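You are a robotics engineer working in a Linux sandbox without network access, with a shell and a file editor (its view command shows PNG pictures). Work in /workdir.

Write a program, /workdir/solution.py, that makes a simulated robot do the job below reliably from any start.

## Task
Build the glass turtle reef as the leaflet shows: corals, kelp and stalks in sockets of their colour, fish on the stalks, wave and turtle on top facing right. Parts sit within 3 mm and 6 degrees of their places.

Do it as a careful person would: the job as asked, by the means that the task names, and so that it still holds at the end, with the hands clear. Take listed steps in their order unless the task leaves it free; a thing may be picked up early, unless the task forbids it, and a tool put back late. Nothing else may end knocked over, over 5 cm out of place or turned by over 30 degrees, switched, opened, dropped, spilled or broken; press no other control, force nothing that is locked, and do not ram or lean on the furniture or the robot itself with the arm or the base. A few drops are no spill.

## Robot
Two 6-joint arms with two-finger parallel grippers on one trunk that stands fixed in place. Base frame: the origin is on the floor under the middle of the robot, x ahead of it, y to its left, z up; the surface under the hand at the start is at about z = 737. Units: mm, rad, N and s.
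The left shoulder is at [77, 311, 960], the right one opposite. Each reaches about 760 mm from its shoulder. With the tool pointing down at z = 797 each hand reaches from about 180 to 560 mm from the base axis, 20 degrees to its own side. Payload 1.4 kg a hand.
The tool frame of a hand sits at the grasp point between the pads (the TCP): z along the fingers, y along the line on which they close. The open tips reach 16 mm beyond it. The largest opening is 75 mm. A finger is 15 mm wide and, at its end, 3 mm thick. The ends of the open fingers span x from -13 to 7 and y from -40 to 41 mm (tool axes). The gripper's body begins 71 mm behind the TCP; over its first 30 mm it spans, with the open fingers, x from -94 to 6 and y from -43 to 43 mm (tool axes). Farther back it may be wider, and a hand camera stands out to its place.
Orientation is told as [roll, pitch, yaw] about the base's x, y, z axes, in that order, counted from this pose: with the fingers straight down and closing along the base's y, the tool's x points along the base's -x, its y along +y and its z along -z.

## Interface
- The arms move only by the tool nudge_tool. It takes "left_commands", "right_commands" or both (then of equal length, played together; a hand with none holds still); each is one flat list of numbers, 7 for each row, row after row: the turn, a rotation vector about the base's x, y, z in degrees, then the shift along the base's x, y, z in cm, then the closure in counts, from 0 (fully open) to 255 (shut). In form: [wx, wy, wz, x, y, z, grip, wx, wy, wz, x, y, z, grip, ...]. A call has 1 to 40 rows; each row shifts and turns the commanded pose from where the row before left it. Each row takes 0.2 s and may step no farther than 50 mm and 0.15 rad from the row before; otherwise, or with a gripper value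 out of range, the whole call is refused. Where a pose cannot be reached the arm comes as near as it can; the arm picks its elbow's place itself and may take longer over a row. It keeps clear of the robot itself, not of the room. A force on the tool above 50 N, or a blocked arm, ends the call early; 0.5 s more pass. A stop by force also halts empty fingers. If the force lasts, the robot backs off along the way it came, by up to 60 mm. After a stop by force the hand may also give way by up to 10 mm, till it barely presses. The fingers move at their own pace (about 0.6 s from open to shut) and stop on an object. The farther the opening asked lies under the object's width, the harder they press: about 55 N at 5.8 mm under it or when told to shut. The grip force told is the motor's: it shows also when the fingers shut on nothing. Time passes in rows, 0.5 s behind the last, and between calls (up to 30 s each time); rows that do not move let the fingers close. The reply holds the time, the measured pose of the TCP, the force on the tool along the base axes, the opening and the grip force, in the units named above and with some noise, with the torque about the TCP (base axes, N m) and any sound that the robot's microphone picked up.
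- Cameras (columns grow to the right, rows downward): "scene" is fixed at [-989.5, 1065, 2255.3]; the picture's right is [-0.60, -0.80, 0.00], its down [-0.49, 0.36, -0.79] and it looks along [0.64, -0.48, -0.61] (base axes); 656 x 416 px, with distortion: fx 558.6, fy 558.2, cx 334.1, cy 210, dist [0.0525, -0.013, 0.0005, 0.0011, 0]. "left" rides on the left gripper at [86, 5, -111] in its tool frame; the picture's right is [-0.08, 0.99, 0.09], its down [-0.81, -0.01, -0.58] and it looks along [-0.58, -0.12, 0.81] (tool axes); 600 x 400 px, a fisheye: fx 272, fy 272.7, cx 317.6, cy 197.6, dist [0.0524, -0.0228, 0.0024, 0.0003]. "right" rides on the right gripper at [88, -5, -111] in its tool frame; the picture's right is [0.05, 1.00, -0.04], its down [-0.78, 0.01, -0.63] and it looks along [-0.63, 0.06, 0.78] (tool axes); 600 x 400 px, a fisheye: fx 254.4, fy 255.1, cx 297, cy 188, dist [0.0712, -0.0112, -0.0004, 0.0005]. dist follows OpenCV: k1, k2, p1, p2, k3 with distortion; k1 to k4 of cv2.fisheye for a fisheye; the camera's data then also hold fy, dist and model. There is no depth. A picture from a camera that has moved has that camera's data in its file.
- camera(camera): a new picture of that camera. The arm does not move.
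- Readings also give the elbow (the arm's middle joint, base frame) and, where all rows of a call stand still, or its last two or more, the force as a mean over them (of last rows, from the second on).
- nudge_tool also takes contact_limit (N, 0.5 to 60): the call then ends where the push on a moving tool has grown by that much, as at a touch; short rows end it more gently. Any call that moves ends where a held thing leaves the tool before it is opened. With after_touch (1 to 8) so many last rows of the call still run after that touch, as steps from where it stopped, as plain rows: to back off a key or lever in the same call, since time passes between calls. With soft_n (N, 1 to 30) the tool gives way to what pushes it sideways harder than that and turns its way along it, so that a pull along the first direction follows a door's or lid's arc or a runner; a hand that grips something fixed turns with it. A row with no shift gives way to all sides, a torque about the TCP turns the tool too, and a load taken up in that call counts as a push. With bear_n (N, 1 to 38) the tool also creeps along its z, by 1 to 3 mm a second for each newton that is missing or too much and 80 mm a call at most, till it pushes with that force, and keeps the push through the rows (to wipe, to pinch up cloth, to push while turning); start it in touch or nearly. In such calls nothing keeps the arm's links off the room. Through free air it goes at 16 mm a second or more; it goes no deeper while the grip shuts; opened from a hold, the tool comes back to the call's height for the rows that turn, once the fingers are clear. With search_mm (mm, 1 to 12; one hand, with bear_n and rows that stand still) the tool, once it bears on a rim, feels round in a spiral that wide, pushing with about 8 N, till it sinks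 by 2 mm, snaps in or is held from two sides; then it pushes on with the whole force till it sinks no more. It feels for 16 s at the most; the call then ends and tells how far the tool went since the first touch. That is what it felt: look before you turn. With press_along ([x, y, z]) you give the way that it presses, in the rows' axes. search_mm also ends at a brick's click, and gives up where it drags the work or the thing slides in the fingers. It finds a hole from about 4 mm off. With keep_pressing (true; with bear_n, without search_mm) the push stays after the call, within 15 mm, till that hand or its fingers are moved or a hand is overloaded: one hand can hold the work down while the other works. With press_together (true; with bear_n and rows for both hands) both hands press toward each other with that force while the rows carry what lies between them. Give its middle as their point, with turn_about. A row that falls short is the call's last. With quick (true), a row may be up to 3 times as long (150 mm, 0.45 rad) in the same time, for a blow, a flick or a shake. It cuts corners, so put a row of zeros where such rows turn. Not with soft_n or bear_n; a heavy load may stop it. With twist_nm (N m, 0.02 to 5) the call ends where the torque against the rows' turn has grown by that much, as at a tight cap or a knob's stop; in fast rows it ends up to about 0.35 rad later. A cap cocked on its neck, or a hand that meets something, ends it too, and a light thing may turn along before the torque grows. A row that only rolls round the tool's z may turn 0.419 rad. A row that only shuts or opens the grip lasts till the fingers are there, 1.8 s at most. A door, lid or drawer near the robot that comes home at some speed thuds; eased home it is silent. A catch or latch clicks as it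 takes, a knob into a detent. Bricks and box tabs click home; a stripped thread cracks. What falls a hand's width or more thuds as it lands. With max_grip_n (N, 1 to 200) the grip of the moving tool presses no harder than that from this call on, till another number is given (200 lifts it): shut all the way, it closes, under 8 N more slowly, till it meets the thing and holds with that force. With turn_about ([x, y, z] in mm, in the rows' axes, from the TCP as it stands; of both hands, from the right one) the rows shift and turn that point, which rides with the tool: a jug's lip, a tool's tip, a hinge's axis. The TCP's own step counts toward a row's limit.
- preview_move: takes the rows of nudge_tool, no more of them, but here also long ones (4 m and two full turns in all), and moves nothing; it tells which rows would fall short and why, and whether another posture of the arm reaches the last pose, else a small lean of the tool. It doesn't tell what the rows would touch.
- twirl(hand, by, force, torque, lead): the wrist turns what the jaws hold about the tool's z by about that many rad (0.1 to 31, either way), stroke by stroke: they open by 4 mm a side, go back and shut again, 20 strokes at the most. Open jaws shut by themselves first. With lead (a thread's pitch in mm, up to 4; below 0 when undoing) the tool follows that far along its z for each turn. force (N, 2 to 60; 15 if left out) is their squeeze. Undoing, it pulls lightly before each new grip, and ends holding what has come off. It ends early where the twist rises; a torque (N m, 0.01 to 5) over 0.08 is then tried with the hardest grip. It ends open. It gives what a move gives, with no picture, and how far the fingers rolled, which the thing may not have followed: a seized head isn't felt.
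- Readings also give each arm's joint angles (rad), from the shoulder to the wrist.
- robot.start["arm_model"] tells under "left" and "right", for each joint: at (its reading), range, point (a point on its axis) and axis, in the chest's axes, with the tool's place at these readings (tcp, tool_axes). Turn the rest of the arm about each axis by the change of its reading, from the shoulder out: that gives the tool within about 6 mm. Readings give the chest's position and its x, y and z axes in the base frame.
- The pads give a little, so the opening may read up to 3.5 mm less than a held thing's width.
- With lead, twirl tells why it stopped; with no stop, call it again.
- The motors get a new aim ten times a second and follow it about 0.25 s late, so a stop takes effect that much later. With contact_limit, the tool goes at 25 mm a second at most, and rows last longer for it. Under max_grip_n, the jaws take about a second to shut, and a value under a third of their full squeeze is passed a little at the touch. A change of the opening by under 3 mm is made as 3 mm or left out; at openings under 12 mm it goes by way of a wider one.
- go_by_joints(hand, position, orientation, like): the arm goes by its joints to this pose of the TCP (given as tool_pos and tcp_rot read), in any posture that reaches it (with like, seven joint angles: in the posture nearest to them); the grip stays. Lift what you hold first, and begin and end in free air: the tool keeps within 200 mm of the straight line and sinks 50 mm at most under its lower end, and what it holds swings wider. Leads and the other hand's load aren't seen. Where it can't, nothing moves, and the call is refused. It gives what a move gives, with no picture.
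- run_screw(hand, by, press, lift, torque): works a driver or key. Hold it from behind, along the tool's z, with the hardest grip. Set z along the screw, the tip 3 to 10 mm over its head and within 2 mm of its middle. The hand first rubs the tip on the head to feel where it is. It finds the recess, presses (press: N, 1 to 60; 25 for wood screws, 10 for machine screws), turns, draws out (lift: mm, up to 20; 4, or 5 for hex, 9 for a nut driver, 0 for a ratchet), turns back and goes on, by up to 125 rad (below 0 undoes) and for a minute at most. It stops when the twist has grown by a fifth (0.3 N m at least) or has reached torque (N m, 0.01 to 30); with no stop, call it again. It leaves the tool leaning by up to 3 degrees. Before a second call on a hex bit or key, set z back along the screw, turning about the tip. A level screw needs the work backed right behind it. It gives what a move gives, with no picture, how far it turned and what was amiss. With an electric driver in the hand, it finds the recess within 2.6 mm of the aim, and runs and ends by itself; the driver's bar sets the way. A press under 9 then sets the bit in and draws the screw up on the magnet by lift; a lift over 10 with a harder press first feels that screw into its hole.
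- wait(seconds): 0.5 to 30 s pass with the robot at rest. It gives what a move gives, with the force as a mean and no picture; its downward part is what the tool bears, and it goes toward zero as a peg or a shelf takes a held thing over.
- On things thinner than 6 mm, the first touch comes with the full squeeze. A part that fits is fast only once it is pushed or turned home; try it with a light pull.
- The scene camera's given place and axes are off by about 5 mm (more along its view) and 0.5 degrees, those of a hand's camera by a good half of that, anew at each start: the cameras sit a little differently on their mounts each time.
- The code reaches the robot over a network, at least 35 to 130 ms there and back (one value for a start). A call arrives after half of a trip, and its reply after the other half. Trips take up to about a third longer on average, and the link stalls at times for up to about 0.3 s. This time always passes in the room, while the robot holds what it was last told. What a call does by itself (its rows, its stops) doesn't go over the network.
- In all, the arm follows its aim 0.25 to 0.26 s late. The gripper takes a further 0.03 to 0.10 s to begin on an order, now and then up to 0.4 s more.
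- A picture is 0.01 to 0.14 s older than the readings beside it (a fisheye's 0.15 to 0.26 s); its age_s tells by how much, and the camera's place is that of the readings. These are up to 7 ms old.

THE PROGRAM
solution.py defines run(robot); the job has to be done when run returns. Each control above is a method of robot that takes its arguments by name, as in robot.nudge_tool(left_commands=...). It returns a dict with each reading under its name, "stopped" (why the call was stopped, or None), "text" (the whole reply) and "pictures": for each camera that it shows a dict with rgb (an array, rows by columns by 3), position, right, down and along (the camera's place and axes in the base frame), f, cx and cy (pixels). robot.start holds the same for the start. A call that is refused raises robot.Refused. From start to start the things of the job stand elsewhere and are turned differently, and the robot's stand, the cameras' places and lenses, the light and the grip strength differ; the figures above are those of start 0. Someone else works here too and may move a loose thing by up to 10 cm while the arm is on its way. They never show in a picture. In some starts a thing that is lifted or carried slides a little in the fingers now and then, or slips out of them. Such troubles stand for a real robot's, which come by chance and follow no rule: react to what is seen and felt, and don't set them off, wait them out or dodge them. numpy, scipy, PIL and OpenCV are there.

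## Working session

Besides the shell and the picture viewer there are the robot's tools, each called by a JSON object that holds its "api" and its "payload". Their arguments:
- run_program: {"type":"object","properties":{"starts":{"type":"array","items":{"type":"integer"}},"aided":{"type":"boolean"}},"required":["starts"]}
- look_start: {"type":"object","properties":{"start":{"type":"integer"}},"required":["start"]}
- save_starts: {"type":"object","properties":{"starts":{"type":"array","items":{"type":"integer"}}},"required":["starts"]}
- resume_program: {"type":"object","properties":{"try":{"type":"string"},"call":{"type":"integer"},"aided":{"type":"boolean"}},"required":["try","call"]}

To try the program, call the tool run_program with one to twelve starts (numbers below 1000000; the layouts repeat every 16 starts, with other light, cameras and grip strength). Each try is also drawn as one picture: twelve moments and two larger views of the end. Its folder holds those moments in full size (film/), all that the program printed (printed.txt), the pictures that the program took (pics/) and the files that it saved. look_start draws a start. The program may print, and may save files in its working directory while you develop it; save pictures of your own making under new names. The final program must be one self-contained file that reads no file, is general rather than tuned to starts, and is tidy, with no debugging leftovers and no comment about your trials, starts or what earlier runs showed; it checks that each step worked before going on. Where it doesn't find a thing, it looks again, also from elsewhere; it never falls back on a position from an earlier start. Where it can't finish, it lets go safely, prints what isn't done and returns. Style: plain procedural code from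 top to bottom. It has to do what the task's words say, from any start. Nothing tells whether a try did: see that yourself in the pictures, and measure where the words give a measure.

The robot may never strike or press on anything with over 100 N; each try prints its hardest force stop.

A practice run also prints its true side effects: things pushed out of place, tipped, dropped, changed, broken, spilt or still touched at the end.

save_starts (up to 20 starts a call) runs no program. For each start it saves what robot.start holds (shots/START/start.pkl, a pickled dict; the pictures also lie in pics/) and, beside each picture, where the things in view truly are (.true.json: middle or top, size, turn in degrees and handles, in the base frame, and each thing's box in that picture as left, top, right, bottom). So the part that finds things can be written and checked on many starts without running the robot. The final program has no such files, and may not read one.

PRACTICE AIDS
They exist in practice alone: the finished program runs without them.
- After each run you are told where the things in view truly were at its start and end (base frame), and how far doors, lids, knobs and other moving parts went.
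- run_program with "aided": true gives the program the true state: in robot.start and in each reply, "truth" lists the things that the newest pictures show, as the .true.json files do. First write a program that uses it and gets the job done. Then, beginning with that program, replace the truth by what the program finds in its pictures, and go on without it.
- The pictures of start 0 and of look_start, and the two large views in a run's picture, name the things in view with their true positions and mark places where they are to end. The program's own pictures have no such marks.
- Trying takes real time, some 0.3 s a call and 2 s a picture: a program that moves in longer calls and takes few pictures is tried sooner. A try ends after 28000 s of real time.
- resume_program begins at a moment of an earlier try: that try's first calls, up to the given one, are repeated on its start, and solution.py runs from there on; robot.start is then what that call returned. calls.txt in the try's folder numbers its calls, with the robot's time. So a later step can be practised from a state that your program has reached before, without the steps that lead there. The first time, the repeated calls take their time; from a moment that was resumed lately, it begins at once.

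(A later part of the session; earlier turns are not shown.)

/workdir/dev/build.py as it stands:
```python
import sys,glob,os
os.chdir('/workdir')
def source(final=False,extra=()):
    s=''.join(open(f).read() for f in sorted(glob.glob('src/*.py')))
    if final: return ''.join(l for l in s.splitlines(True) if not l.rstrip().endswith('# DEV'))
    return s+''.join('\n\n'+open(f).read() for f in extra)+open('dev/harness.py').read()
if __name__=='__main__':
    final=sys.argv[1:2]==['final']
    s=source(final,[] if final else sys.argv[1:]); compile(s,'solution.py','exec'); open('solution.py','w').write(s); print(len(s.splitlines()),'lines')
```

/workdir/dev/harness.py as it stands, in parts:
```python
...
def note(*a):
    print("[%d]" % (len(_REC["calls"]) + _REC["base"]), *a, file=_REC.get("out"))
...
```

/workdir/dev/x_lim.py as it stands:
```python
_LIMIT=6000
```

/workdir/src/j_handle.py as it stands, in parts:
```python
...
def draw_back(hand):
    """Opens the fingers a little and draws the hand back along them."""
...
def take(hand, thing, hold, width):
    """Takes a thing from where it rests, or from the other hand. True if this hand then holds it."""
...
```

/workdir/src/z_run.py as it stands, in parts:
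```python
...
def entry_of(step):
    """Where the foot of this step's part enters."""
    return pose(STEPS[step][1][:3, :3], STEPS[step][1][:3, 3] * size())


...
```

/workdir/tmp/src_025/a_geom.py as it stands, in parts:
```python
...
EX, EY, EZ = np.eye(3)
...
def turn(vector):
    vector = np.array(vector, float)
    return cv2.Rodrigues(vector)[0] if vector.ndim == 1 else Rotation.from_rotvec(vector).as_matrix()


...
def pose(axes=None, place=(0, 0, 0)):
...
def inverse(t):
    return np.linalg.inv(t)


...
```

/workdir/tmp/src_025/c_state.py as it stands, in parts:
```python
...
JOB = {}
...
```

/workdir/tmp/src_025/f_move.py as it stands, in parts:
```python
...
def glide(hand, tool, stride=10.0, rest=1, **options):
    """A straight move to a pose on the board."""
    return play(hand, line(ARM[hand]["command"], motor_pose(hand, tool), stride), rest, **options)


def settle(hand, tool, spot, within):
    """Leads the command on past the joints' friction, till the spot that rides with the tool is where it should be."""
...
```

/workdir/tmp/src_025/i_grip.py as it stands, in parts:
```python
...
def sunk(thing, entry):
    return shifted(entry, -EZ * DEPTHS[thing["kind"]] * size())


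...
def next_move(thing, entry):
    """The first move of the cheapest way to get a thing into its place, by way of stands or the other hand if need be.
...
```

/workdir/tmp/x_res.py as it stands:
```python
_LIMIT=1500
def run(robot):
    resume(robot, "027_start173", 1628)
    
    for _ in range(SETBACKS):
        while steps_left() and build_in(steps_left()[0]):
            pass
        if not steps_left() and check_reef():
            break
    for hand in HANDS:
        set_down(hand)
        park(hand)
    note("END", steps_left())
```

```bash
cd /workdir; cat > dev/nt <<'E'
#!/bin/bash
grep -v -E "^\[[0-9]+\] ( move|route|look|   guess|seat)" /workdir/runs/$1/notes.txt | awk -F'[][]' -v a=${2:-0} -v b=${3:-99999} '$2>=a && $2<=b' | cut -c1-${W:-150}
E
chmod +x dev/nt; dev/nt 032_start173
```

```text
[1628] PLAN 18 wave 15.4 [-211.87  117.63   -1.55] ['right', 31.93, None, '']
[1633] CONFIRM wave 1 share 0.56 [ 0.17  0.05  0.1   0.07 -0.01 -0.08]
[1640] TAKE wave right gap 32.7 of 31.9 lean 12 [30.9   0.   84.46]
[1641] WAYOUT 14 [ 3.08 18.9   2.42 31.11 -6.35 11.91]
[1646] held wave 2 share 0.52 sd 0.2 [ 1.06 -3.   -0.22 -1.18  1.03  2.41]
[1649] HELD wave 3 share 0.59 sd 0.1 [-0.91 -2.82 -0.51 -0.7   0.73 -0.44]
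[1650] PLAN 18 wave 6.7 [-184.3   110.77   45.58] ['left', 19.261, None, array([ 79.94,   5.73, 283.19])]
[1659] held wave 2 share 0.59 sd 0.1 [-3.93  0.3  -0.07 -0.04  1.98 -2.77]
[1662] HELD wave 3 share 0.59 sd 0.1 [-4.3   0.46 -0.17  0.09  2.   -3.11]
[1666] CONFIRM wave 1 share 0.69 [-1.26  0.87 -1.27 -0.62 -0.58 -1.57]
[1673] TAKE wave left gap 19.4 of 19.3 lean 71 [  3.86   0.   113.3 ]
[1676] PLAN 18 wave 0.0 [ 79.32   5.86 265.19] [None, None, True, array([ 5.14, -0.  , 25.29])]
[1686] held wave 2 share 0.58 sd 0.2 [ 1.2   0.37  1.51 -0.65  0.95 -1.  ]
[1690] HELD wave 3 share 0.58 sd 0.2 [ 1.02  0.78  0.93 -1.13  0.77 -0.91]
[1703] TAP wave 0 [-0.73 -0.14  0.61] [ -1.51  -1.19 -14.9 ] [-0.7, 2.5, 0.9]
[1708] CONFIRM wave 2 share 0.73 [ 0.19  0.07 -0.53  0.16 -0.36 -0.1 ]
[1708] STEP 18 True
[1708] PLAN 19 turtle 0.3 [-149.44  -72.56    7.16] ['left', 36.050000000000004, None, '']
[1713] CONFIRM turtle 1 share 0.87 [-0.46  0.07  0.12 -0.43 -0.18  0.65]
[1720] TAKE turtle left gap 35.9 of 36.1 lean 16 [-2.06 -0.   22.66]
[1722] PLAN 19 turtle 0.0 [-150.78  -73.26   37.79] [None, None, True, array([  5.14,  -3.86, 127.4 ])]
[1729] HELD turtle 2 share 0.75 sd 0.2 [ 0.17  1.7   0.34 -0.4  -1.8  -0.43]
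[1729] CONFIRM wave 2 share 0.68 [-0.5   0.16 -0.19 -0.43 -0.18  0.14]
[1742] TAP turtle 0 [0.62 0.06 1.2 ] [  0.18  -0.65 -12.74] [1.0, -1.6, 7.1]
[1747] CONFIRM turtle 2 share 0.84 [-0.89  0.28 -0.04 -0.06  0.57 -0.26]
[1747] STEP 19 True
[1772] CONFIRM turtle 6 share 0.77 [ 0.62  0.06 -0.1   0.43 -0.06  0.22]
[1772] CONFIRM fish 6 share 0.85 [0.36 0.32 0.07 0.79 0.14 0.17]
[1772] CONFIRM fish 6 share 0.82 [ 0.74 -0.45  1.21 -0.11 -0.46  0.43]
[1772] CONFIRM fish 6 share 0.85 [-1.01  0.71  1.8   0.36  0.26  0.25]
[1772] CONFIRM kelp 6 share 0.89 [0. 0. 0. 0. 0. 0.]
[1772] CONFIRM kelp 6 share 0.74 [0. 0. 0. 0. 0. 0.]
[1772] CONFIRM sponge 6 share 0.79 [0. 0. 0. 0. 0. 0.]
[1772] CONFIRM sponge 6 share 0.90 [0. 0. 0. 0. 0. 0.]
[1772] CONFIRM sponge 6 share 0.90 [0. 0. 0. 0. 0. 0.]
[1772] CONFIRM staghorn 6 share 0.81 [0. 0. 0. 0. 0. 0.]
[1772] CONFIRM staghorn 6 share 0.89 [0. 0. 0. 0. 0. 0.]
[1772] CONFIRM staghorn 6 share 0.76 [0. 0. 0. 0. 0. 0.]
[1772] CONFIRM brain 6 share 0.71 [0. 0. 0. 0. 0. 0.]
[1772] CONFIRM brain 6 share 0.86 [0. 0. 0. 0. 0. 0.]
[1772] CONFIRM anemone 6 share 0.88 [0. 0. 0. 0. 0. 0.]
[1772] CONFIRM anemone 6 share 0.86 [0. 0. 0. 0. 0. 0.]
[1778] END []
[1778] real 364 s cpu 46 s
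```

```bash
cd /workdir && cat > dev/x_tip.py <<'E'
def tip(step):
    t=[t for t in JOB['things'] if t['goal']==step][0]; entry=entry_of(step); place=sunk(t,entry); old=t['pose']
    cost,move=next_move(t,entry); h=move['hand']
    if take(h,t,move["grip"],move["width"]):
        aim=place@pose(turn(-EY*.17),(-3,0,.5))
        glide(h,aim@inverse(t['seat']),2); settle(h,aim@inverse(t['seat']),aim[:3,3],1); draw_back(h)
    t.update(pose=old,goal=step); note('TIPPED',step)
E
sed -i 's#dev/build.py tmp/x_res.py#dev/build.py dev/x_tip.py tmp/x_res.py#' dev/res; LIM=2000 dev/res 027_start173 1628 'tip(15); tip(16); tip(17)'
```

```text
2248 lines
```

{"api": "resume_program", "payload": {"try": "027_start173", "call": 1628}}

```text
start 173: the program ran to its end; ended at 3438 s after 552 calls; force stops 0; side effects: none; picture: runs/033_start173/film.png
truly, at the start (base frame, mm): brain coral middle [365.0, -241.0, 786.0], turned 16.0 degrees; anemone middle [461.0, 211.0, 788.0], turned -102.0 degrees; tube sponge middle [326.0, 199.0, 790.0], turned -4.0 degrees; fish stalk middle [432.0, -235.0, 796.0], turned 166.0 degrees; staghorn coral middle [452.0, 314.0, 791.0], turned 12.0 degrees; kelp frond middle [394.0, 205.0, 802.0], turned -112.0 degrees; tube sponge middle [317.0, 302.0, 790.0], turned -28.0 degrees; fish stalk middle [423.0, -132.0, 796.0], turned 137.0 degrees; staghorn coral middle [384.0, 308.0, 791.0], turned -119.0 degrees; kelp frond middle [491.0, -127.0, 802.0], turned 5.0 degrees; tube sponge middle [428.0, -184.0, 790.0], turned -70.0 degrees; fish stalk middle [332.0, -132.0, 794.0], turned 82.0 degrees; staghorn coral middle [500.0, -229.0, 791.0], turned 108.0 degrees; anemone middle [389.0, 256.0, 788.0], turned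 138.0 degrees; brain coral middle [321.0, 251.0, 786.0], turned -156.0 degrees; little fish middle [246.0, 283.0, 782.0], turned -85.0 degrees
truly, at the end (base frame, mm): brain coral middle [353.0, 13.0, 788.0], turned 91.0 degrees; anemone middle [355.0, 82.0, 790.0], turned 109.0 degrees; tube sponge middle [477.0, 9.0, 792.0], turned 28.0 degrees; fish stalk middle [414.0, -60.0, 799.0], turned 173.0 degrees; staghorn coral middle [470.0, 75.0, 793.0], turned -136.0 degrees; kelp frond middle [455.0, 106.0, 804.0], turned -172.0 degrees; tube sponge middle [429.0, 128.0, 792.0], turned -150.0 degrees; fish stalk middle [397.0, 131.0, 799.0], turned -163.0 degrees; staghorn coral middle [370.0, 111.0, 793.0], turned -74.0 degrees; kelp frond middle [467.0, -24.0, 804.0], turned 5.0 degrees; tube sponge middle [383.0, -45.0, 792.0], turned -130.0 degrees; fish stalk middle [478.0, 43.0, 799.0], turned 91.0 degrees; staghorn coral middle [446.0, -51.0, 793.0], turned -10.0 degrees; anemone middle [364.0, -19.0, 790.0], turned -11.0 degrees; brain coral middle [350.0, 48.0, 788.0], turned 113.0 degrees; little fish middle [478.0, 40.0, 835.0], turned 96.0 degrees
```

```bash
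cd /workdir; W=125 dev/nt 033_start173 | grep -v -E "CONFIRM (kelp|sponge|stag|brain|anem)| held "
```

```text
[1633] CONFIRM fish 1 share 0.79 [-0.96  0.2  -3.28  0.18  0.93  0.09]
[1638] TAKE fish right gap 14.9 of 14.9 lean 30 [ 0.    0.   14.42]
[1645] TIPPED 15
[1650] CONFIRM fish 1 share 0.77 [-0.19 -0.38  0.81 -0.36 -0.67  0.04]
[1655] TAKE fish left gap 15.1 of 14.9 lean 1 [ 0.   -0.   14.42]
[1661] TIPPED 16
[1664] CONFIRM fish 1 share 0.85 [0.09 0.08 0.88 0.95 0.42 0.17]
[1670] TAKE fish right gap 14.9 of 14.9 lean 1 [-0.    0.   14.42]
[1676] TIPPED 17
[1676] PLAN 18 wave 15.4 [-211.87  117.63   -1.55] ['right', 31.93, None, '']
[1681] CONFIRM wave 1 share 0.45 [ 0.14  0.11  0.29 -0.06  0.26 -0.08]
[1688] TAKE wave right gap 33.2 of 31.9 lean 12 [30.9   0.   84.46]
[1689] WAYOUT 14 [ 5.46 19.5   3.35 30.83 -9.1  11.6 ]
[1697] HELD wave 3 share 0.61 sd 0.1 [-2.67 -6.41  0.76 -2.52  0.67 -3.82]
[1698] PLAN 18 wave 7.2 [-188.85  109.74   44.23] ['left', 19.261, None, array([ 79.94,   5.8 , 283.19])]
[1708] HELD wave 3 share 0.66 sd 0.1 [-1.67  0.7  -0.17  0.16  0.84 -2.94]
[1711] CONFIRM wave 1 share 0.75 [-2.11  0.59 -1.29 -0.4  -0.59 -0.87]
[1718] TAKE wave left gap 19.7 of 19.3 lean 70 [  3.86   0.   113.3 ]
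[1721] PLAN 18 wave 0.0 [ 80.3   3.5 264.6] [None, None, True, array([ 5.14,  0.  , 25.29])]
[1735] HELD wave 3 share 0.60 sd 0.2 [ 0.73  1.19  0.87 -2.06  0.62  0.14]
[1748] TAP wave 0 [-0.64 -0.29  1.32] [ -1.05  -1.42 -15.23] [0.1, 3.7, 6.3]
[1753] CONFIRM wave 2 share 0.64 [ 0.1   0.23  0.28  0.01 -0.35  0.  ]
[1753] STEP 18 True
[1753] PLAN 19 turtle 0.3 [-149.44  -72.56    7.16] ['left', 36.050000000000004, None, '']
[1758] CONFIRM turtle 1 share 0.85 [-0.69  0.1   0.2  -0.54 -0.07  0.2 ]
[1763] TAKE turtle left gap 35.9 of 36.1 lean 16 [-2.06 -0.   22.66]
[1765] PLAN 19 turtle 0.0 [-151.41  -71.47   36.56] [None, None, True, array([  5.14,  -3.86, 127.4 ])]
[1771] HELD turtle 2 share 0.71 sd 0.3 [ 0.78  0.03 -0.55  0.33 -0.07 -0.19]
[1771] CONFIRM wave 2 share 0.66 [-0.34 -0.17 -1.72  0.21  0.18  2.08]
[1783] TAP turtle 0 [-0.27 -0.46  0.4 ] [ -0.36  -0.43 -14.14] [2.2, -1.8, 4.1]
[1788] CONFIRM turtle 2 share 0.78 [0.02 0.09 0.13 0.45 1.59 0.84]
[1788] STEP 19 True
[1811] CONFIRM turtle 6 share 0.75 [-0.95  0.16 -0.4  -0.06 -1.44 -0.86]
[1811] CONFIRM fish 6 share 0.86 [11.46  1.49  0.12  1.   -3.68  0.47]
[1821] CONFIRM fish 3 share 0.89 [ 1.05 -1.03  0.48  0.14  0.36  0.11]
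[1821] CONFIRM fish 6 share 0.90 [-0.69 10.62  1.79  2.66  0.31  1.15]
[1831] CONFIRM fish 3 share 0.85 [-0.3  -0.31  0.05  0.3  -0.23 -0.45]
[1831] CONFIRM fish 6 share 0.89 [  1.03 -11.24   2.64  -2.69  -1.32   0.38]
[1840] CONFIRM fish 3 share 0.82 [ 0.19 -0.2  -1.13  0.27 -0.5   0.06]
[1840] CONFIRM stalk 6 share 0.89 [ 3.13  0.9   0.14  0.05 -0.11 -0.06]
[1840] CONFIRM stalk 6 share 0.96 [-0.95  3.09  0.39 -0.05  0.06  0.08]
[1840] CONFIRM stalk 6 share 0.91 [ 1.74 -3.24  0.53 -0.05 -0.1  -0.09]
[1840] PLAN 15 fish inf [69.75 -2.6  60.98] None
[1840] PLAN 15 turtle 0.3 [  5.53  -3.71 127.38] ['left', 36.050000000000004, None, '']
[1846] CONFIRM turtle 1 share 0.90 [ 0.56  0.36  0.23  0.22  0.36 -0.2 ]
[1850] TAKE turtle left gap 35.9 of 36.1 lean 15 [-2.06  0.   22.66]
[1852] PLAN 15 turtle 0.0 [  4.86  -3.7  157.11] [None, None, True, array([-150.12,  -72.59,    7.09])]
[1858] HELD turtle 2 share 0.82 sd 0.2 [ 0.    1.1  -0.24 -0.44 -0.9   0.66]
[1874] TAP turtle 0 [-0.54 -0.08  0.82] [ -0.57   0.01 -13.01] [0.0, 0.0, 9.4]
[1879] CONFIRM turtle 2 share 0.85 [-0.77  0.17  0.81 -0.11  0.14  0.1 ]
[1879] STEP 15 False
[1884] CONFIRM fish 1 share 0.00 [0. 0. 0. 0. 0. 0.]
[1887] CONFIRM fish 2 share 0.89 [-1.34 -0.39  0.7   0.73  1.13 -0.14]
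[1908] CONFIRM fish 2 share 0.89 [-11.46  -3.53   0.62  -4.25   2.47   0.03]
[1908] ROCK True [-3.14 -0.16  1.79  0.14  2.97  0.21]
[1911] CONFIRM fish 1 share 0.75 [ 0.25 -0.05  1.63 -0.03 -0.29 -0.02]
[1937] CONFIRM fish 2 share 0.72 [ 1.29  1.83  0.4   1.77  1.62 -0.96]
[1937] ROCK True [-1.39 -1.8   3.77  1.47  1.23 -0.77]
[1937] STEP 15 True
[1940] CONFIRM fish 1 share 0.81 [-0.21 -0.48  0.96  0.21 -0.1   0.11]
[1960] CONFIRM fish 2 share 0.93 [  2.1  -10.4   -1.64  -3.65  -0.56  -0.68]
[1960] ROCK True [ 0.26 -0.59  0.94 -0.15  0.19 -0.11]
[1960] STEP 16 True
[1966] CONFIRM fish 1 share 0.87 [-0.55 -0.09 -1.93  0.15 -0.28  0.07]
[1986] CONFIRM fish 2 share 0.86 [-2.3  11.9   0.93  4.01  2.12 -0.52]
[1986] ROCK True [-1.14 -0.66 -1.17  1.09  0.27 -0.17]
[1986] STEP 17 True
[1986] PLAN 19 turtle 0.3 [-150.24  -72.46    7.2 ] ['left', 36.050000000000004, None, '']
[1989] CONFIRM turtle 1 share 0.88 [-0.26  0.2   0.04 -0.02 -0.04  0.13]
[1993] TAKE turtle left gap 35.6 of 36.1 lean 16 [-2.06 -0.   22.66]
[1995] PLAN 19 turtle 0.4 [-150.45  -72.67   38.11] [None, None, True, array([  5.14,  -3.86, 127.41])]
[2001] HELD turtle 2 share 0.77 sd 0.2 [ 0.87 -0.08 -1.11  0.07  0.3  -0.54]
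[2001] CONFIRM wave 2 share 0.65 [ 0.16  0.06  1.02 -0.2  -0.13 -1.57]
[2015] TAP turtle 0 [-0.25 -0.11  1.17] [  0.67  -0.04 -13.56] [1.5, -1.0, 9.1]
[2020] CONFIRM turtle 2 share 0.83 [-0.65  0.13  1.37  0.66  0.64  0.17]
[2020] STEP 19 True
[2043] CONFIRM turtle 6 share 0.71 [ 0.1   0.23 -0.54 -0.03 -0.33 -0.09]
[2043] CONFIRM fish 6 share 0.85 [ 1.02 -2.01 -2.66 -2.45 -3.3   0.88]
[2053] CONFIRM fish 3 share 0.84 [-0.94 -0.44 -0.62  0.2  -0.82  0.16]
[2053] CONFIRM fish 6 share 0.85 [-0.48 -0.17  0.01 -0.16 -0.24  0.22]
[2053] CONFIRM fish 6 share 0.84 [ 1.21 -0.82 -1.79 -0.25 -0.34  0.3 ]
[2053] CONFIRM stalk 6 share 0.89 [-1.65 -2.7  -1.48 -0.11  0.06 -0.04]
[2053] PLAN 15 fish inf [65.71 -1.8  60.94] None
[2053] PLAN 15 turtle 0.3 [  5.78  -3.55 127.5 ] ['left', 36.050000000000004, None, '']
[2059] CONFIRM turtle 1 share 0.86 [ 0.08 -0.13 -0.18 -0.07  0.2  -0.11]
[2063] TAKE turtle left gap 35.9 of 36.1 lean 15 [-2.06 -0.   22.66]
[2065] PLAN 15 turtle 0.4 [  5.95  -5.36 159.29] [None, None, True, array([-150.14,  -72.6 ,    7.1 ])]
[2072] HELD turtle 2 share 0.80 sd 0.2 [ 0.36  1.4  -0.87 -0.56 -0.87  0.32]
[2081] TAP turtle 0 [0.4  0.3  1.78] [ -0.29   0.28 -12.85] [-0.7, 0.2, 5.7]
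[2086] CONFIRM turtle 2 share 0.87 [-0.42  0.26  0.91  0.22 -0.32  0.07]
[2086] STEP 15 False
[2091] CONFIRM fish 1 share 0.50 [-0.15 -0.07  0.24 -0.04  0.07 -0.01]
[2117] CONFIRM fish 2 share 0.90 [-0.86  3.75  0.16  3.24  2.47  0.07]
[2117] ROCK True [-0.23 -0.79  0.92 -0.12  0.29  0.32]
[2117] STEP 15 True
[2117] PLAN 19 turtle 0.3 [-149.92  -72.92    7.16] ['left', 36.050000000000004, None, '']
[2122] CONFIRM turtle 1 share 0.84 [-0.43  0.02 -0.04 -0.02 -0.07  0.07]
[2126] TAKE turtle left gap 35.9 of 36.1 lean 16 [-2.06  0.   22.66]
[2128] PLAN 19 turtle 0.0 [-150.81  -75.07   36.22] [None, None, True, array([  5.14,  -3.86, 127.42])]
[2135] HELD turtle 2 share 0.66 sd 0.1 [ 0.19 -0.25 -0.86  0.31 -0.85 -0.48]
[2135] CONFIRM wave 2 share 0.69 [-0.1   0.33  3.32 -0.16 -0.01  0.55]
[2146] TAP turtle 0 [0.08 0.3  1.1 ] [ -0.41  -1.38 -14.18] [1.1, -0.4, 8.5]
[2151] CONFIRM turtle 2 share 0.77 [ 0.19  0.01  2.75  0.18 -0.16 -0.42]
[2151] STEP 19 True
[2175] CONFIRM turtle 6 share 0.78 [-0.82  0.25 -0.18  0.28 -0.09  0.42]
[2175] CONFIRM fish 6 share 0.82 [-1.04  1.39  0.22  0.18 -0.07 -0.65]
[2175] CONFIRM fish 6 share 0.84 [ 0.78  0.66 -2.33 -0.18  0.71 -0.08]
[2175] CONFIRM fish 6 share 0.85 [ 0.48  0.95  1.71 -0.14  0.47  0.06]
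[2180] END []
[2180] real 1230 s cpu 114 s
```

```bash
cd /workdir && python3 dev/build.py dev/x_lim.py && cp -r src tmp/src_034 && cat dev/st
```

```text
2227 lines
#!/usr/bin/env python3
# one word per step: step@firstcall:events  (T take, t bad take, H held, h bad held, number taps, c failed confirm, S search, D dropped, X stopped, I inf plan, r no route)
import sys,re
for d in sys.argv[1:]:
    out=[]; cur=''; c0=0; taps=0; kind=''
    for l in open(d+'/notes.txt'):
        m=re.match(r'\[(\d+)\] +(\w+) ?(.*)',l)
        if not m: 
            if 'Error' in l: out.append(l.strip()[:100])
            continue
        c,e,r=m.groups(); ch=''
        if e=='TAP': taps+=1; continue
        if e=='TAKE':
            g,w=map(float,re.search(r'gap (\S+) of (\S+)',r).groups()); ch='T' if abs(g-w)<3.5 else 't'
        elif e=='HELD': ch='H' if float(re.search(r'share (\S+)',r)[1])>=.25 else 'h'
        elif e=='CONFIRM': ch='' if float(re.search(r'share (\S+)',r)[1])>.25 else 'c'
        elif e=='search': ch='S' if float(re.search(r'share (\S+)',r)[1])>.25 else 's'
        elif e=='DROPPED': ch='D'
        elif e=='PLAN': kind=r.split()[1][:4]; ch='I' if ' inf ' in r else ''
        elif e=='route' and ' inf ' in r: ch='r'
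        elif e=='move' and re.search('[a-z]{4} [a-z]{2}',r.split('gap')[1]): ch='X'
        elif e=='real' or e=='CUT': out.append(cur+' '+e+' '+r)
        if (ch or e=='STEP') and taps: cur+=str(taps); taps=0
        cur+=ch
        if e=='STEP':
            cur=re.sub(r'(.{1,3}?)\1{3,}',lambda m:'(%s)x%d'%(m[1],len(m[0])//len(m[1])),cur)
            out.append('.' if cur=='TH1' and 'True' in r else '%s%s@%s:%s%s'%(r.split()[0],kind,c0,cur,'' if 'True' in r else '=FAIL')); cur=''; c0=c
    print(d.split('/')[-1],' '.join(out))
```

{"api": "run_program", "payload": {"starts": [188,189,190,191,192,193,194,195,196,197,198,199]}}

```text
start 188: the program ran to its end; ended at 1900 s after 1196 calls; force stops 0; side effects: none; picture: runs/034_start188/film.png
truly, at the start (base frame, mm): brain coral middle [561.0, 283.0, 778.0], turned -17.0 degrees; anemone middle [474.0, 367.0, 780.0], turned 32.0 degrees; tube sponge middle [420.0, 304.0, 782.0], turned 146.0 degrees; fish stalk middle [587.0, -155.0, 788.0], turned -151.0 degrees; staghorn coral middle [485.0, 318.0, 783.0], turned -171.0 degrees; kelp frond middle [431.0, 254.0, 793.0], turned -148.0 degrees; tube sponge middle [577.0, -106.0, 782.0], turned -106.0 degrees; fish stalk middle [566.0, -57.0, 788.0], turned -171.0 degrees; staghorn coral middle [496.0, 268.0, 783.0], turned 92.0 degrees; kelp frond middle [522.0, -169.0, 793.0], turned -30.0 degrees; tube sponge middle [409.0, 353.0, 782.0], turned 13.0 degrees; fish stalk middle [482.0, -75.0, 785.0], turned 16.0 degrees; staghorn coral middle [539.0, 381.0, 783.0], turned 79.0 degrees; anemone middle [631.0, -43.0, 780.0], turned -152.0 degrees; brain coral middle [652.0, -141.0, 778.0], turned 15.0 degrees; little fish middle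 [342.0, 326.0, 774.0], turned -88.0 degrees
truly, at the end (base frame, mm): brain coral middle [480.0, 77.0, 780.0], turned -32.0 degrees; anemone middle [494.0, 47.0, 782.0], turned 89.0 degrees; tube sponge middle [542.0, 198.0, 784.0], turned -2.0 degrees; fish stalk middle [547.0, 13.0, 791.0], turned -154.0 degrees; staghorn coral middle [577.0, 26.0, 785.0], turned -157.0 degrees; kelp frond middle [595.0, 54.0, 795.0], turned -148.0 degrees; tube sponge middle [517.0, 23.0, 784.0], turned -29.0 degrees; fish stalk middle [509.0, 197.0, 791.0], turned -175.0 degrees; staghorn coral middle [587.0, 152.0, 785.0], turned 152.0 degrees; kelp frond middle [569.0, 179.0, 795.0], turned -31.0 degrees; tube sponge middle [601.0, 87.0, 784.0], turned 15.0 degrees; fish stalk middle [598.0, 120.0, 791.0], turned 38.0 degrees; staghorn coral middle [485.0, 175.0, 785.0], turned 79.0 degrees; anemone middle [474.0, 144.0, 782.0], turned -151.0 degrees; brain coral middle [473.0, 110.0, 780.0], turned 76.0 degrees; little fish middle [512.0, 198.0, 826.0], turned -169.0 degrees
The reef is built.

start 189: the program ran to its end; ended at 1485 s after 882 calls; force stops 0; side effects: none; picture: runs/034_start189/film.png
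truly, at the start (base frame, mm): brain coral middle [365.0, -241.0, 786.0], turned 16.0 degrees; anemone middle [461.0, 211.0, 788.0], turned -102.0 degrees; tube sponge middle [326.0, 199.0, 790.0], turned -4.0 degrees; fish stalk middle [432.0, -235.0, 796.0], turned 166.0 degrees; staghorn coral middle [452.0, 314.0, 791.0], turned 12.0 degrees; kelp frond middle [394.0, 205.0, 802.0], turned -112.0 degrees; tube sponge middle [317.0, 302.0, 790.0], turned -28.0 degrees; fish stalk middle [423.0, -132.0, 796.0], turned 137.0 degrees; staghorn coral middle [384.0, 308.0, 791.0], turned -119.0 degrees; kelp frond middle [491.0, -127.0, 802.0], turned 5.0 degrees; tube sponge middle [428.0, -184.0, 790.0], turned -70.0 degrees; fish stalk middle [332.0, -132.0, 794.0], turned 82.0 degrees; staghorn coral middle [500.0, -229.0, 791.0], turned 108.0 degrees; anemone middle [389.0, 256.0, 788.0], turned 138.0 degrees; brain coral middle [321.0, 251.0, 786.0], turned -156.0 degrees; little fish middle [246.0, 283.0, 782.0], turned -85.0 degrees
truly, at the end (base frame, mm): brain coral middle [352.0, 14.0, 788.0], turned 91.0 degrees; anemone middle [363.0, -18.0, 790.0], turned 109.0 degrees; tube sponge middle [477.0, 9.0, 792.0], turned 26.0 degrees; fish stalk middle [397.0, 131.0, 799.0], turned -133.0 degrees; staghorn coral middle [470.0, 76.0, 793.0], turned -137.0 degrees; kelp frond middle [454.0, 106.0, 804.0], turned -172.0 degrees; tube sponge middle [429.0, 128.0, 792.0], turned -147.0 degrees; fish stalk middle [413.0, -60.0, 799.0], turned 134.0 degrees; staghorn coral middle [369.0, 112.0, 793.0], turned -60.0 degrees; kelp frond middle [466.0, -24.0, 804.0], turned 80.0 degrees; tube sponge middle [383.0, -45.0, 792.0], turned -129.0 degrees; fish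 stalk middle [477.0, 43.0, 799.0], turned 82.0 degrees; staghorn coral middle [446.0, -50.0, 793.0], turned -11.0 degrees; anemone middle [354.0, 82.0, 790.0], turned -10.0 degrees; brain coral middle [349.0, 48.0, 788.0], turned 113.0 degrees; little fish middle [477.0, 40.0, 835.0], turned 96.0 degrees
The reef is built.

start 190: the program ran to its end; ended at 1550 s after 876 calls; force stops 0; side effects: none; picture: runs/034_start190/film.png
truly, at the start (base frame, mm): brain coral middle [357.0, 156.0, 773.0], turned -96.0 degrees; anemone middle [489.0, 95.0, 776.0], turned 140.0 degrees; tube sponge middle [464.0, -245.0, 778.0], turned -11.0 degrees; fish stalk middle [389.0, -363.0, 781.0], turned -115.0 degrees; staghorn coral middle [496.0, 198.0, 779.0], turned -137.0 degrees; kelp frond middle [393.0, -292.0, 789.0], turned 118.0 degrees; tube sponge middle [421.0, 99.0, 778.0], turned 148.0 degrees; fish stalk middle [396.0, -240.0, 784.0], turned 25.0 degrees; staghorn coral middle [321.0, -338.0, 779.0], turned 4.0 degrees; kelp frond middle [353.0, 105.0, 789.0], turned -47.0 degrees; tube sponge middle [361.0, 207.0, 778.0], turned -117.0 degrees; fish stalk middle [306.0, -247.0, 781.0], turned -47.0 degrees; staghorn coral middle [457.0, -348.0, 779.0], turned 104.0 degrees; anemone middle [425.0, 151.0, 776.0], turned -79.0 degrees; brain coral middle [429.0, 202.0, 773.0], turned -98.0 degrees; little fish middle [287.0, 200.0, 770.0], turned -94.0 degrees
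truly, at the end (base frame, mm): brain coral middle [352.0, -49.0, 775.0], turned 172.0 degrees; anemone middle [355.0, -117.0, 778.0], turned -83.0 degrees; tube sponge middle [472.0, -108.0, 780.0], turned -159.0 degrees; fish stalk middle [412.0, 27.0, 787.0], turned -172.0 degrees; staghorn coral middle [382.0, 11.0, 781.0], turned -137.0 degrees; kelp frond middle [457.0, -138.0, 791.0], turned 178.0 degrees; tube sponge middle [371.0, -146.0, 780.0], turned 90.0 degrees; fish stalk middle [478.0, -74.0, 787.0], turned -46.0 degrees; staghorn coral middle [476.0, -41.0, 781.0], turned -72.0 degrees; kelp frond middle [466.0, -8.0, 791.0], turned -121.0 degrees; tube sponge middle [444.0, 18.0, 780.0], turned 123.0 degrees; fish stalk middle [398.0, -166.0, 787.0], turned -37.0 degrees; staghorn coral middle [432.0, -162.0, 781.0], turned -17.0 degrees; anemone middle [363.0, -17.0, 778.0], turned 131.0 degrees; brain coral middle [350.0, -84.0, 775.0], turned -175.0 degrees; little fish middle [415.0, 26.0, 822.0], turned 175.0 degrees
The reef is built.

start 191: the program ran to its end; ended at 1770 s after 1055 calls; force stops 0; side effects: none; picture: runs/034_start191/film.png
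truly, at the start (base frame, mm): brain coral middle [435.0, 367.0, 773.0], turned -38.0 degrees; anemone middle [500.0, 423.0, 775.0], turned -21.0 degrees; tube sponge middle [439.0, 316.0, 777.0], turned 29.0 degrees; fish stalk middle [537.0, -120.0, 783.0], turned -167.0 degrees; staghorn coral middle [598.0, -13.0, 778.0], turned 177.0 degrees; kelp frond middle [470.0, -125.0, 788.0], turned 146.0 degrees; tube sponge middle [432.0, 419.0, 777.0], turned 116.0 degrees; fish stalk middle [530.0, -18.0, 783.0], turned -69.0 degrees; staghorn coral middle [503.0, 372.0, 778.0], turned -112.0 degrees; kelp frond middle [534.0, -69.0, 788.0], turned -107.0 degrees; tube sponge middle [567.0, 428.0, 777.0], turned 109.0 degrees; fish stalk middle [463.0, -22.0, 783.0], turned -75.0 degrees; staghorn coral middle [605.0, -115.0, 778.0], turned -99.0 degrees; anemone middle [574.0, 326.0, 775.0], turned 148.0 degrees; brain coral middle [507.0, 320.0, 773.0], turned 24.0 degrees; little fish middle [360.0, 401.0, 769.0], turned -86.0 degrees
truly, at the end (base frame, mm): brain coral middle [460.0, 165.0, 775.0], turned 35.0 degrees; anemone middle [472.0, 98.0, 777.0], turned -140.0 degrees; tube sponge middle [491.0, 70.0, 779.0], turned -32.0 degrees; fish stalk middle [510.0, 247.0, 786.0], turned -138.0 degrees; staghorn coral middle [481.0, 228.0, 780.0], turned -65.0 degrees; kelp frond middle [575.0, 90.0, 790.0], turned 174.0 degrees; tube sponge middle [542.0, 243.0, 779.0], turned 161.0 degrees; fish stalk middle [520.0, 56.0, 786.0], turned -40.0 degrees; staghorn coral middle [582.0, 189.0, 780.0], turned -82.0 degrees; kelp frond middle [567.0, 220.0, 790.0], turned -109.0 degrees; tube sponge middle [585.0, 123.0, 779.0], turned 111.0 degrees; fish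 stalk middle [587.0, 156.0, 786.0], turned -75.0 degrees; staghorn coral middle [553.0, 64.0, 780.0], turned -100.0 degrees; anemone middle [466.0, 199.0, 777.0], turned -2.0 degrees; brain coral middle [462.0, 131.0, 775.0], turned 96.0 degrees; little fish middle [588.0, 153.0, 821.0], turned 94.0 degrees
The reef is built.

start 192: the program ran to its end; ended at 1639 s after 966 calls; force stops 0; side effects: none; picture: runs/034_start192/film.png
truly, at the start (base frame, mm): brain coral middle [543.0, 255.0, 775.0], turned 19.0 degrees; anemone middle [455.0, 339.0, 777.0], turned 86.0 degrees; tube sponge middle [618.0, -72.0, 779.0], turned -102.0 degrees; fish stalk middle [575.0, -186.0, 785.0], turned -113.0 degrees; staghorn coral middle [510.0, -201.0, 780.0], turned 2.0 degrees; kelp frond middle [400.0, 275.0, 791.0], turned -88.0 degrees; tube sponge middle [477.0, 240.0, 779.0], turned -75.0 degrees; fish stalk middle [536.0, -64.0, 782.0], turned 141.0 degrees; staghorn coral middle [640.0, -171.0, 780.0], turned 16.0 degrees; kelp frond middle [412.0, 225.0, 791.0], turned -92.0 degrees; tube sponge middle [389.0, 324.0, 779.0], turned 180.0 degrees; fish stalk middle [478.0, -77.0, 782.0], turned -108.0 degrees; staghorn coral middle [564.0, -137.0, 780.0], turned -42.0 degrees; anemone middle [466.0, 290.0, 777.0], turned 79.0 degrees; brain coral middle [520.0, 354.0, 775.0], turned -88.0 degrees; little fish middle [322.0, 296.0, 771.0], turned -77.0 degrees
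truly, at the end (base frame, mm): brain coral middle [455.0, 80.0, 777.0], turned -146.0 degrees; anemone middle [479.0, 17.0, 779.0], turned -63.0 degrees; tube sponge middle [502.0, -6.0, 781.0], turned -27.0 degrees; fish stalk middle [533.0, -17.0, 788.0], turned -110.0 degrees; staghorn coral middle [563.0, -3.0, 782.0], turned 2.0 degrees; kelp frond middle [551.0, 151.0, 793.0], turned -165.0 degrees; tube sponge middle [585.0, 59.0, 781.0], turned -134.0 degrees; fish stalk middle [491.0, 168.0, 788.0], turned 158.0 degrees; staghorn coral middle [466.0, 145.0, 782.0], turned 76.0 degrees; kelp frond middle [580.0, 26.0, 793.0], turned -93.0 degrees; tube sponge middle [524.0, 170.0, 781.0], turned 60.0 degrees; fish stalk middle [581.0, 92.0, 788.0], turned -147.0 degrees; staghorn coral middle [570.0, 123.0, 782.0], turned -72.0 degrees; anemone middle [456.0, 114.0, 779.0], turned -39.0 degrees; brain coral middle [463.0, 47.0, 777.0], turned -164.0 degrees; little fish middle [582.0, 89.0, 823.0], turned 103.0 degrees
The reef is built.

start 193: the program ran to its end; ended at 1719 s after 979 calls; force stops 0; side effects: none; picture: runs/034_start193/film.png
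truly, at the start (base frame, mm): brain coral middle [506.0, -209.0, 781.0], turned 161.0 degrees; anemone middle [501.0, 212.0, 783.0], turned 122.0 degrees; tube sponge middle [505.0, -112.0, 785.0], turned -31.0 degrees; fish stalk middle [444.0, -231.0, 788.0], turned 149.0 degrees; staghorn coral middle [437.0, 210.0, 786.0], turned -123.0 degrees; kelp frond middle [371.0, 308.0, 796.0], turned 36.0 degrees; tube sponge middle [372.0, 259.0, 785.0], turned 69.0 degrees; fish stalk middle [438.0, -87.0, 788.0], turned 49.0 degrees; staghorn coral middle [500.0, 309.0, 786.0], turned -28.0 degrees; kelp frond middle [372.0, 210.0, 796.0], turned 154.0 degrees; tube sponge middle [441.0, -162.0, 785.0], turned 26.0 degrees; fish stalk middle [376.0, -113.0, 791.0], turned 30.0 degrees; staghorn coral middle [436.0, 309.0, 786.0], turned 160.0 degrees; anemone middle [436.0, 260.0, 783.0], turned 40.0 degrees; brain coral middle [377.0, -211.0, 781.0], turned 28.0 degrees; little fish middle [302.0, 295.0, 778.0], turned -89.0 degrees
truly, at the end (base frame, mm): brain coral middle [384.0, 32.0, 783.0], turned -170.0 degrees; anemone middle [393.0, 0.0, 785.0], turned -103.0 degrees; tube sponge middle [409.0, -26.0, 787.0], turned 148.0 degrees; fish stalk middle [435.0, 140.0, 794.0], turned 103.0 degrees; staghorn coral middle [501.0, 82.0, 788.0], turned 102.0 degrees; kelp frond middle [488.0, 112.0, 798.0], turned -23.0 degrees; tube sponge middle [502.0, 19.0, 787.0], turned 38.0 degrees; fish stalk middle [436.0, -43.0, 794.0], turned 101.0 degrees; kelp frond middle [490.0, -13.0, 798.0], turned 168.0 degrees; tube sponge middle [466.0, 136.0, 787.0], turned 71.0 degrees; fish stalk middle [505.0, 50.0, 794.0], turned 17.0 degrees; staghorn coral middle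 [407.0, 123.0, 788.0], turned -138.0 degrees; anemone middle [391.0, 96.0, 785.0], turned -79.0 degrees; brain coral middle [383.0, 64.0, 783.0], turned 162.0 degrees; little fish middle [505.0, 47.0, 828.0], turned 90.0 degrees; little fish middle [434.0, -43.0, 828.0], turned 1.0 degrees
The reef is built.

start 194: the program ran to its end; ended at 1718 s after 959 calls; force stops 0; side effects: none; picture: runs/034_start194/film.png
truly, at the start (base frame, mm): brain coral middle [429.0, 260.0, 772.0], turned 163.0 degrees; anemone middle [366.0, 207.0, 775.0], turned 127.0 degrees; tube sponge middle [518.0, -163.0, 776.0], turned 33.0 degrees; fish stalk middle [458.0, -265.0, 783.0], turned -36.0 degrees; staghorn coral middle [499.0, 165.0, 777.0], turned 74.0 degrees; kelp frond middle [363.0, 256.0, 788.0], turned 123.0 degrees; tube sponge middle [523.0, -261.0, 776.0], turned -147.0 degrees; fish stalk middle [452.0, -166.0, 783.0], turned 146.0 degrees; staghorn coral middle [494.0, 264.0, 777.0], turned 168.0 degrees; kelp frond middle [434.0, 160.0, 788.0], turned 128.0 degrees; tube sponge middle [369.0, 157.0, 776.0], turned -121.0 degrees; fish stalk middle [366.0, -175.0, 780.0], turned -95.0 degrees; staghorn coral middle [455.0, -216.0, 777.0], turned 144.0 degrees; anemone middle [431.0, 210.0, 775.0], turned -92.0 degrees; brain coral middle [393.0, -268.0, 772.0], turned 16.0 degrees; little fish middle [294.0, 240.0, 769.0], turned -87.0 degrees
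truly, at the end (base frame, mm): brain coral middle [387.0, 11.0, 774.0], turned 74.0 degrees; anemone middle [398.0, -54.0, 776.0], turned -22.0 degrees; tube sponge middle [508.0, -30.0, 778.0], turned 31.0 degrees; fish stalk middle [510.0, 2.0, 785.0], turned -142.0 degrees; staghorn coral middle [504.0, 34.0, 779.0], turned 60.0 degrees; kelp frond middle [490.0, 63.0, 790.0], turned 64.0 degrees; tube sponge middle [416.0, -79.0, 778.0], turned 137.0 degrees; fish stalk middle [445.0, -95.0, 785.0], turned 123.0 degrees; staghorn coral middle [408.0, 72.0, 779.0], turned 168.0 degrees; kelp frond middle [498.0, -62.0, 790.0], turned 113.0 degrees; tube sponge middle [467.0, 86.0, 778.0], turned 88.0 degrees; fish stalk middle [435.0, 90.0, 785.0], turned -84.0 degrees; staghorn coral middle [477.0, -87.0, 779.0], turned -159.0 degrees; anemone middle [393.0, 43.0, 776.0], turned 148.0 degrees; brain coral middle [389.0, -22.0, 774.0], turned 92.0 degrees; little fish middle [438.0, 90.0, 819.0], turned -178.0 degrees
The reef is built.

start 195: the program ran to its end; ended at 1524 s after 857 calls; force stops 0; side effects: none; picture: runs/034_start195/film.png
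truly, at the start (base frame, mm): brain coral middle [394.0, -201.0, 783.0], turned 62.0 degrees; anemone middle [378.0, 282.0, 785.0], turned 31.0 degrees; tube sponge middle [380.0, 231.0, 787.0], turned -138.0 degrees; fish stalk middle [461.0, -199.0, 793.0], turned -167.0 degrees; staghorn coral middle [376.0, 332.0, 788.0], turned 24.0 degrees; kelp frond middle [512.0, 236.0, 798.0], turned -22.0 degrees; tube sponge middle [443.0, 334.0, 787.0], turned -27.0 degrees; fish stalk middle [441.0, -79.0, 790.0], turned 140.0 degrees; staghorn coral middle [446.0, 233.0, 788.0], turned 92.0 degrees; kelp frond middle [509.0, 336.0, 798.0], turned -169.0 degrees; tube sponge middle [459.0, -149.0, 787.0], turned 21.0 degrees; fish stalk middle [391.0, -101.0, 793.0], turned 98.0 degrees; staghorn coral middle [524.0, -97.0, 788.0], turned -171.0 degrees; anemone middle [444.0, 284.0, 785.0], turned 102.0 degrees; brain coral middle [527.0, -197.0, 783.0], turned 169.0 degrees; little fish middle [305.0, 317.0, 779.0], turned -88.0 degrees
truly, at the end (base frame, mm): brain coral middle [395.0, 82.0, 785.0], turned 122.0 degrees; anemone middle [401.0, 114.0, 787.0], turned -89.0 degrees; tube sponge middle [516.0, 37.0, 789.0], turned -139.0 degrees; fish stalk middle [451.0, -27.0, 796.0], turned -166.0 degrees; staghorn coral middle [417.0, 143.0, 790.0], turned 66.0 degrees; kelp frond middle [501.0, 133.0, 800.0], turned -81.0 degrees; tube sponge middle [477.0, 156.0, 789.0], turned 180.0 degrees; fish stalk middle [445.0, 161.0, 796.0], turned 170.0 degrees; staghorn coral middle [514.0, 103.0, 790.0], turned -88.0 degrees; kelp frond middle [506.0, 6.0, 800.0], turned -137.0 degrees; tube sponge middle [423.0, -11.0, 789.0], turned -38.0 degrees; fish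 stalk middle [519.0, 70.0, 796.0], turned 6.0 degrees; staghorn coral middle [484.0, -19.0, 790.0], turned -156.0 degrees; anemone middle [405.0, 16.0, 787.0], turned -48.0 degrees; brain coral middle [396.0, 48.0, 785.0], turned -129.0 degrees; little fish middle [519.0, 67.0, 830.0], turned 95.0 degrees
The reef is built.

start 196: the program ran to its end; ended at 1630 s after 923 calls; force stops 0; side effects: none; picture: runs/034_start196/film.png
truly, at the start (base frame, mm): brain coral middle [524.0, 370.0, 769.0], turned -140.0 degrees; anemone middle [508.0, 468.0, 772.0], turned -20.0 degrees; tube sponge middle [581.0, 48.0, 773.0], turned -25.0 degrees; fish stalk middle [533.0, -60.0, 780.0], turned -120.0 degrees; staghorn coral middle [452.0, 408.0, 774.0], turned -110.0 degrees; kelp frond middle [387.0, 397.0, 785.0], turned 93.0 degrees; tube sponge middle [460.0, 359.0, 773.0], turned -24.0 degrees; fish stalk middle [516.0, 38.0, 780.0], turned 149.0 degrees; staghorn coral middle [525.0, -12.0, 774.0], turned 150.0 degrees; kelp frond middle [443.0, 456.0, 785.0], turned -103.0 degrees; tube sponge middle [469.0, -71.0, 773.0], turned -8.0 degrees; fish stalk middle [452.0, 48.0, 777.0], turned -100.0 degrees; staghorn coral middle [396.0, 348.0, 774.0], turned -110.0 degrees; anemone middle [379.0, 445.0, 772.0], turned -119.0 degrees; brain coral middle [597.0, -49.0, 769.0], turned -94.0 degrees; little fish middle [312.0, 421.0, 766.0], turned -80.0 degrees
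truly, at the end (base frame, mm): brain coral middle [437.0, 172.0, 771.0], turned -155.0 degrees; anemone middle [433.0, 237.0, 773.0], turned -19.0 degrees; tube sponge middle [472.0, 118.0, 775.0], turned -40.0 degrees; staghorn coral middle [531.0, 118.0, 776.0], turned -111.0 degrees; kelp frond middle [527.0, 269.0, 786.0], turned 33.0 degrees; tube sponge middle [556.0, 177.0, 775.0], turned -25.0 degrees; staghorn coral middle [444.0, 267.0, 776.0], turned -165.0 degrees; kelp frond middle [549.0, 145.0, 786.0], turned -62.0 degrees; tube sponge middle [501.0, 288.0, 775.0], turned -7.0 degrees; fish stalk middle [554.0, 210.0, 782.0], turned -85.0 degrees; staghorn coral middle [544.0, 241.0, 776.0], turned 130.0 degrees; anemone middle [450.0, 142.0, 773.0], turned 89.0 degrees; brain coral middle [431.0, 204.0, 771.0], turned -79.0 degrees; little fish middle [554.0, 207.0, 816.0], turned 100.0 degrees; little fish middle [497.0, 106.0, 816.0], turned 11.0 degrees; little fish middle [472.0, 289.0, 816.0], turned -169.0 degrees
The reef is built.

start 197: the simulator could not run this start; take another

start 198: the program ran to its end; ended at 1142 s after 641 calls; force stops 0; side effects: none; picture: runs/034_start198/film.png
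truly, at the start (base frame, mm): brain coral middle [523.0, 110.0, 769.0], turned 65.0 degrees; anemone middle [459.0, 122.0, 771.0], turned -122.0 degrees; tube sponge middle [377.0, 37.0, 773.0], turned -145.0 degrees; fish stalk middle [364.0, -390.0, 779.0], turned 23.0 degrees; staghorn coral middle [300.0, -379.0, 774.0], turned -80.0 degrees; kelp frond middle [395.0, 134.0, 784.0], turned 79.0 degrees; tube sponge middle [441.0, 25.0, 773.0], turned 169.0 degrees; fish stalk middle [394.0, -277.0, 776.0], turned 101.0 degrees; staghorn coral middle [445.0, -306.0, 774.0], turned 148.0 degrees; kelp frond middle [386.0, 86.0, 784.0], turned 63.0 degrees; tube sponge middle [373.0, -343.0, 773.0], turned 146.0 degrees; fish stalk middle [318.0, -282.0, 779.0], turned -46.0 degrees; staghorn coral middle [505.0, 14.0, 774.0], turned -119.0 degrees; anemone middle [427.0, -402.0, 771.0], turned 0.0 degrees; brain coral middle [450.0, 74.0, 769.0], turned -94.0 degrees; little fish middle [324.0, 135.0, 765.0], turned -101.0 degrees
truly, at the end (base frame, mm): brain coral middle [258.0, 52.0, 755.0], turned -177.0 degrees; anemone middle [374.0, -78.0, 773.0], turned 119.0 degrees; tube sponge middle [377.0, 37.0, 773.0], turned -145.0 degrees; fish stalk middle [364.0, -390.0, 779.0], turned 23.0 degrees; staghorn coral middle [300.0, -378.0, 774.0], turned -80.0 degrees; kelp frond middle [395.0, 134.0, 784.0], turned 79.0 degrees; tube sponge middle [441.0, 25.0, 773.0], turned 169.0 degrees; fish stalk middle [394.0, -277.0, 776.0], turned 101.0 degrees; staghorn coral middle [446.0, -306.0, 774.0], turned 148.0 degrees; kelp frond middle [386.0, 86.0, 784.0], turned 63.0 degrees; tube sponge middle [373.0, -342.0, 773.0], turned 146.0 degrees; fish stalk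 middle [318.0, -282.0, 779.0], turned -46.0 degrees; staghorn coral middle [505.0, 14.0, 774.0], turned -119.0 degrees; anemone middle [356.0, -172.0, 773.0], turned -119.0 degrees; brain coral middle [354.0, -139.0, 771.0], turned -51.0 degrees; little fish middle [324.0, 134.0, 765.0], turned -90.0 degrees
Not done, or not seen in place: brain, staghorn, staghorn, staghorn, sponge, sponge, sponge, stalk, stalk, stalk, kelp, kelp, fish, fish, fish, wave, turtle

start 199: the program ran to its end; ended at 1507 s after 845 calls; force stops 0; side effects: none; picture: runs/034_start199/film.png
truly, at the start (base frame, mm): brain coral middle [439.0, -411.0, 774.0], turned 47.0 degrees; anemone middle [308.0, -387.0, 776.0], turned -118.0 degrees; tube sponge middle [518.0, 16.0, 778.0], turned -25.0 degrees; fish stalk middle [373.0, -399.0, 785.0], turned 175.0 degrees; staghorn coral middle [387.0, 40.0, 779.0], turned -65.0 degrees; kelp frond middle [471.0, 127.0, 790.0], turned 51.0 degrees; tube sponge middle [452.0, 27.0, 778.0], turned -33.0 degrees; fish stalk middle [392.0, -300.0, 785.0], turned -159.0 degrees; staghorn coral middle [405.0, 139.0, 779.0], turned -108.0 degrees; kelp frond middle [382.0, -350.0, 790.0], turned 82.0 degrees; tube sponge middle [396.0, 90.0, 778.0], turned -140.0 degrees; fish stalk middle [308.0, -271.0, 782.0], turned -78.0 degrees; staghorn coral middle [461.0, 78.0, 779.0], turned 105.0 degrees; anemone middle [536.0, 115.0, 776.0], turned 70.0 degrees; brain coral middle [457.0, -313.0, 774.0], turned -133.0 degrees; little fish middle [332.0, 140.0, 771.0], turned -100.0 degrees
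truly, at the end (base frame, mm): brain coral middle [363.0, -143.0, 776.0], turned 62.0 degrees; anemone middle [365.0, -177.0, 778.0], turned -118.0 degrees; tube sponge middle [378.0, -207.0, 780.0], turned 64.0 degrees; fish stalk middle [402.0, -228.0, 787.0], turned 180.0 degrees; staghorn coral middle [491.0, -115.0, 781.0], turned -68.0 degrees; kelp frond middle [484.0, -82.0, 792.0], turned -9.0 degrees; tube sponge middle [466.0, -54.0, 780.0], turned 173.0 degrees; fish stalk middle [489.0, -148.0, 787.0], turned -52.0 degrees; staghorn coral middle [405.0, -55.0, 781.0], turned -78.0 degrees; kelp frond middle [461.0, -208.0, 792.0], turned 128.0 degrees; tube sponge middle [479.0, -180.0, 780.0], turned 174.0 degrees; fish stalk middle [436.0, -43.0, 787.0], turned -67.0 degrees; staghorn coral middle [435.0, -228.0, 781.0], turned 75.0 degrees; anemone middle [383.0, -80.0, 778.0], turned -111.0 degrees; brain coral middle [369.0, -110.0, 776.0], turned -131.0 degrees; little fish middle [439.0, -43.0, 822.0], turned 170.0 degrees
The reef is built.
```

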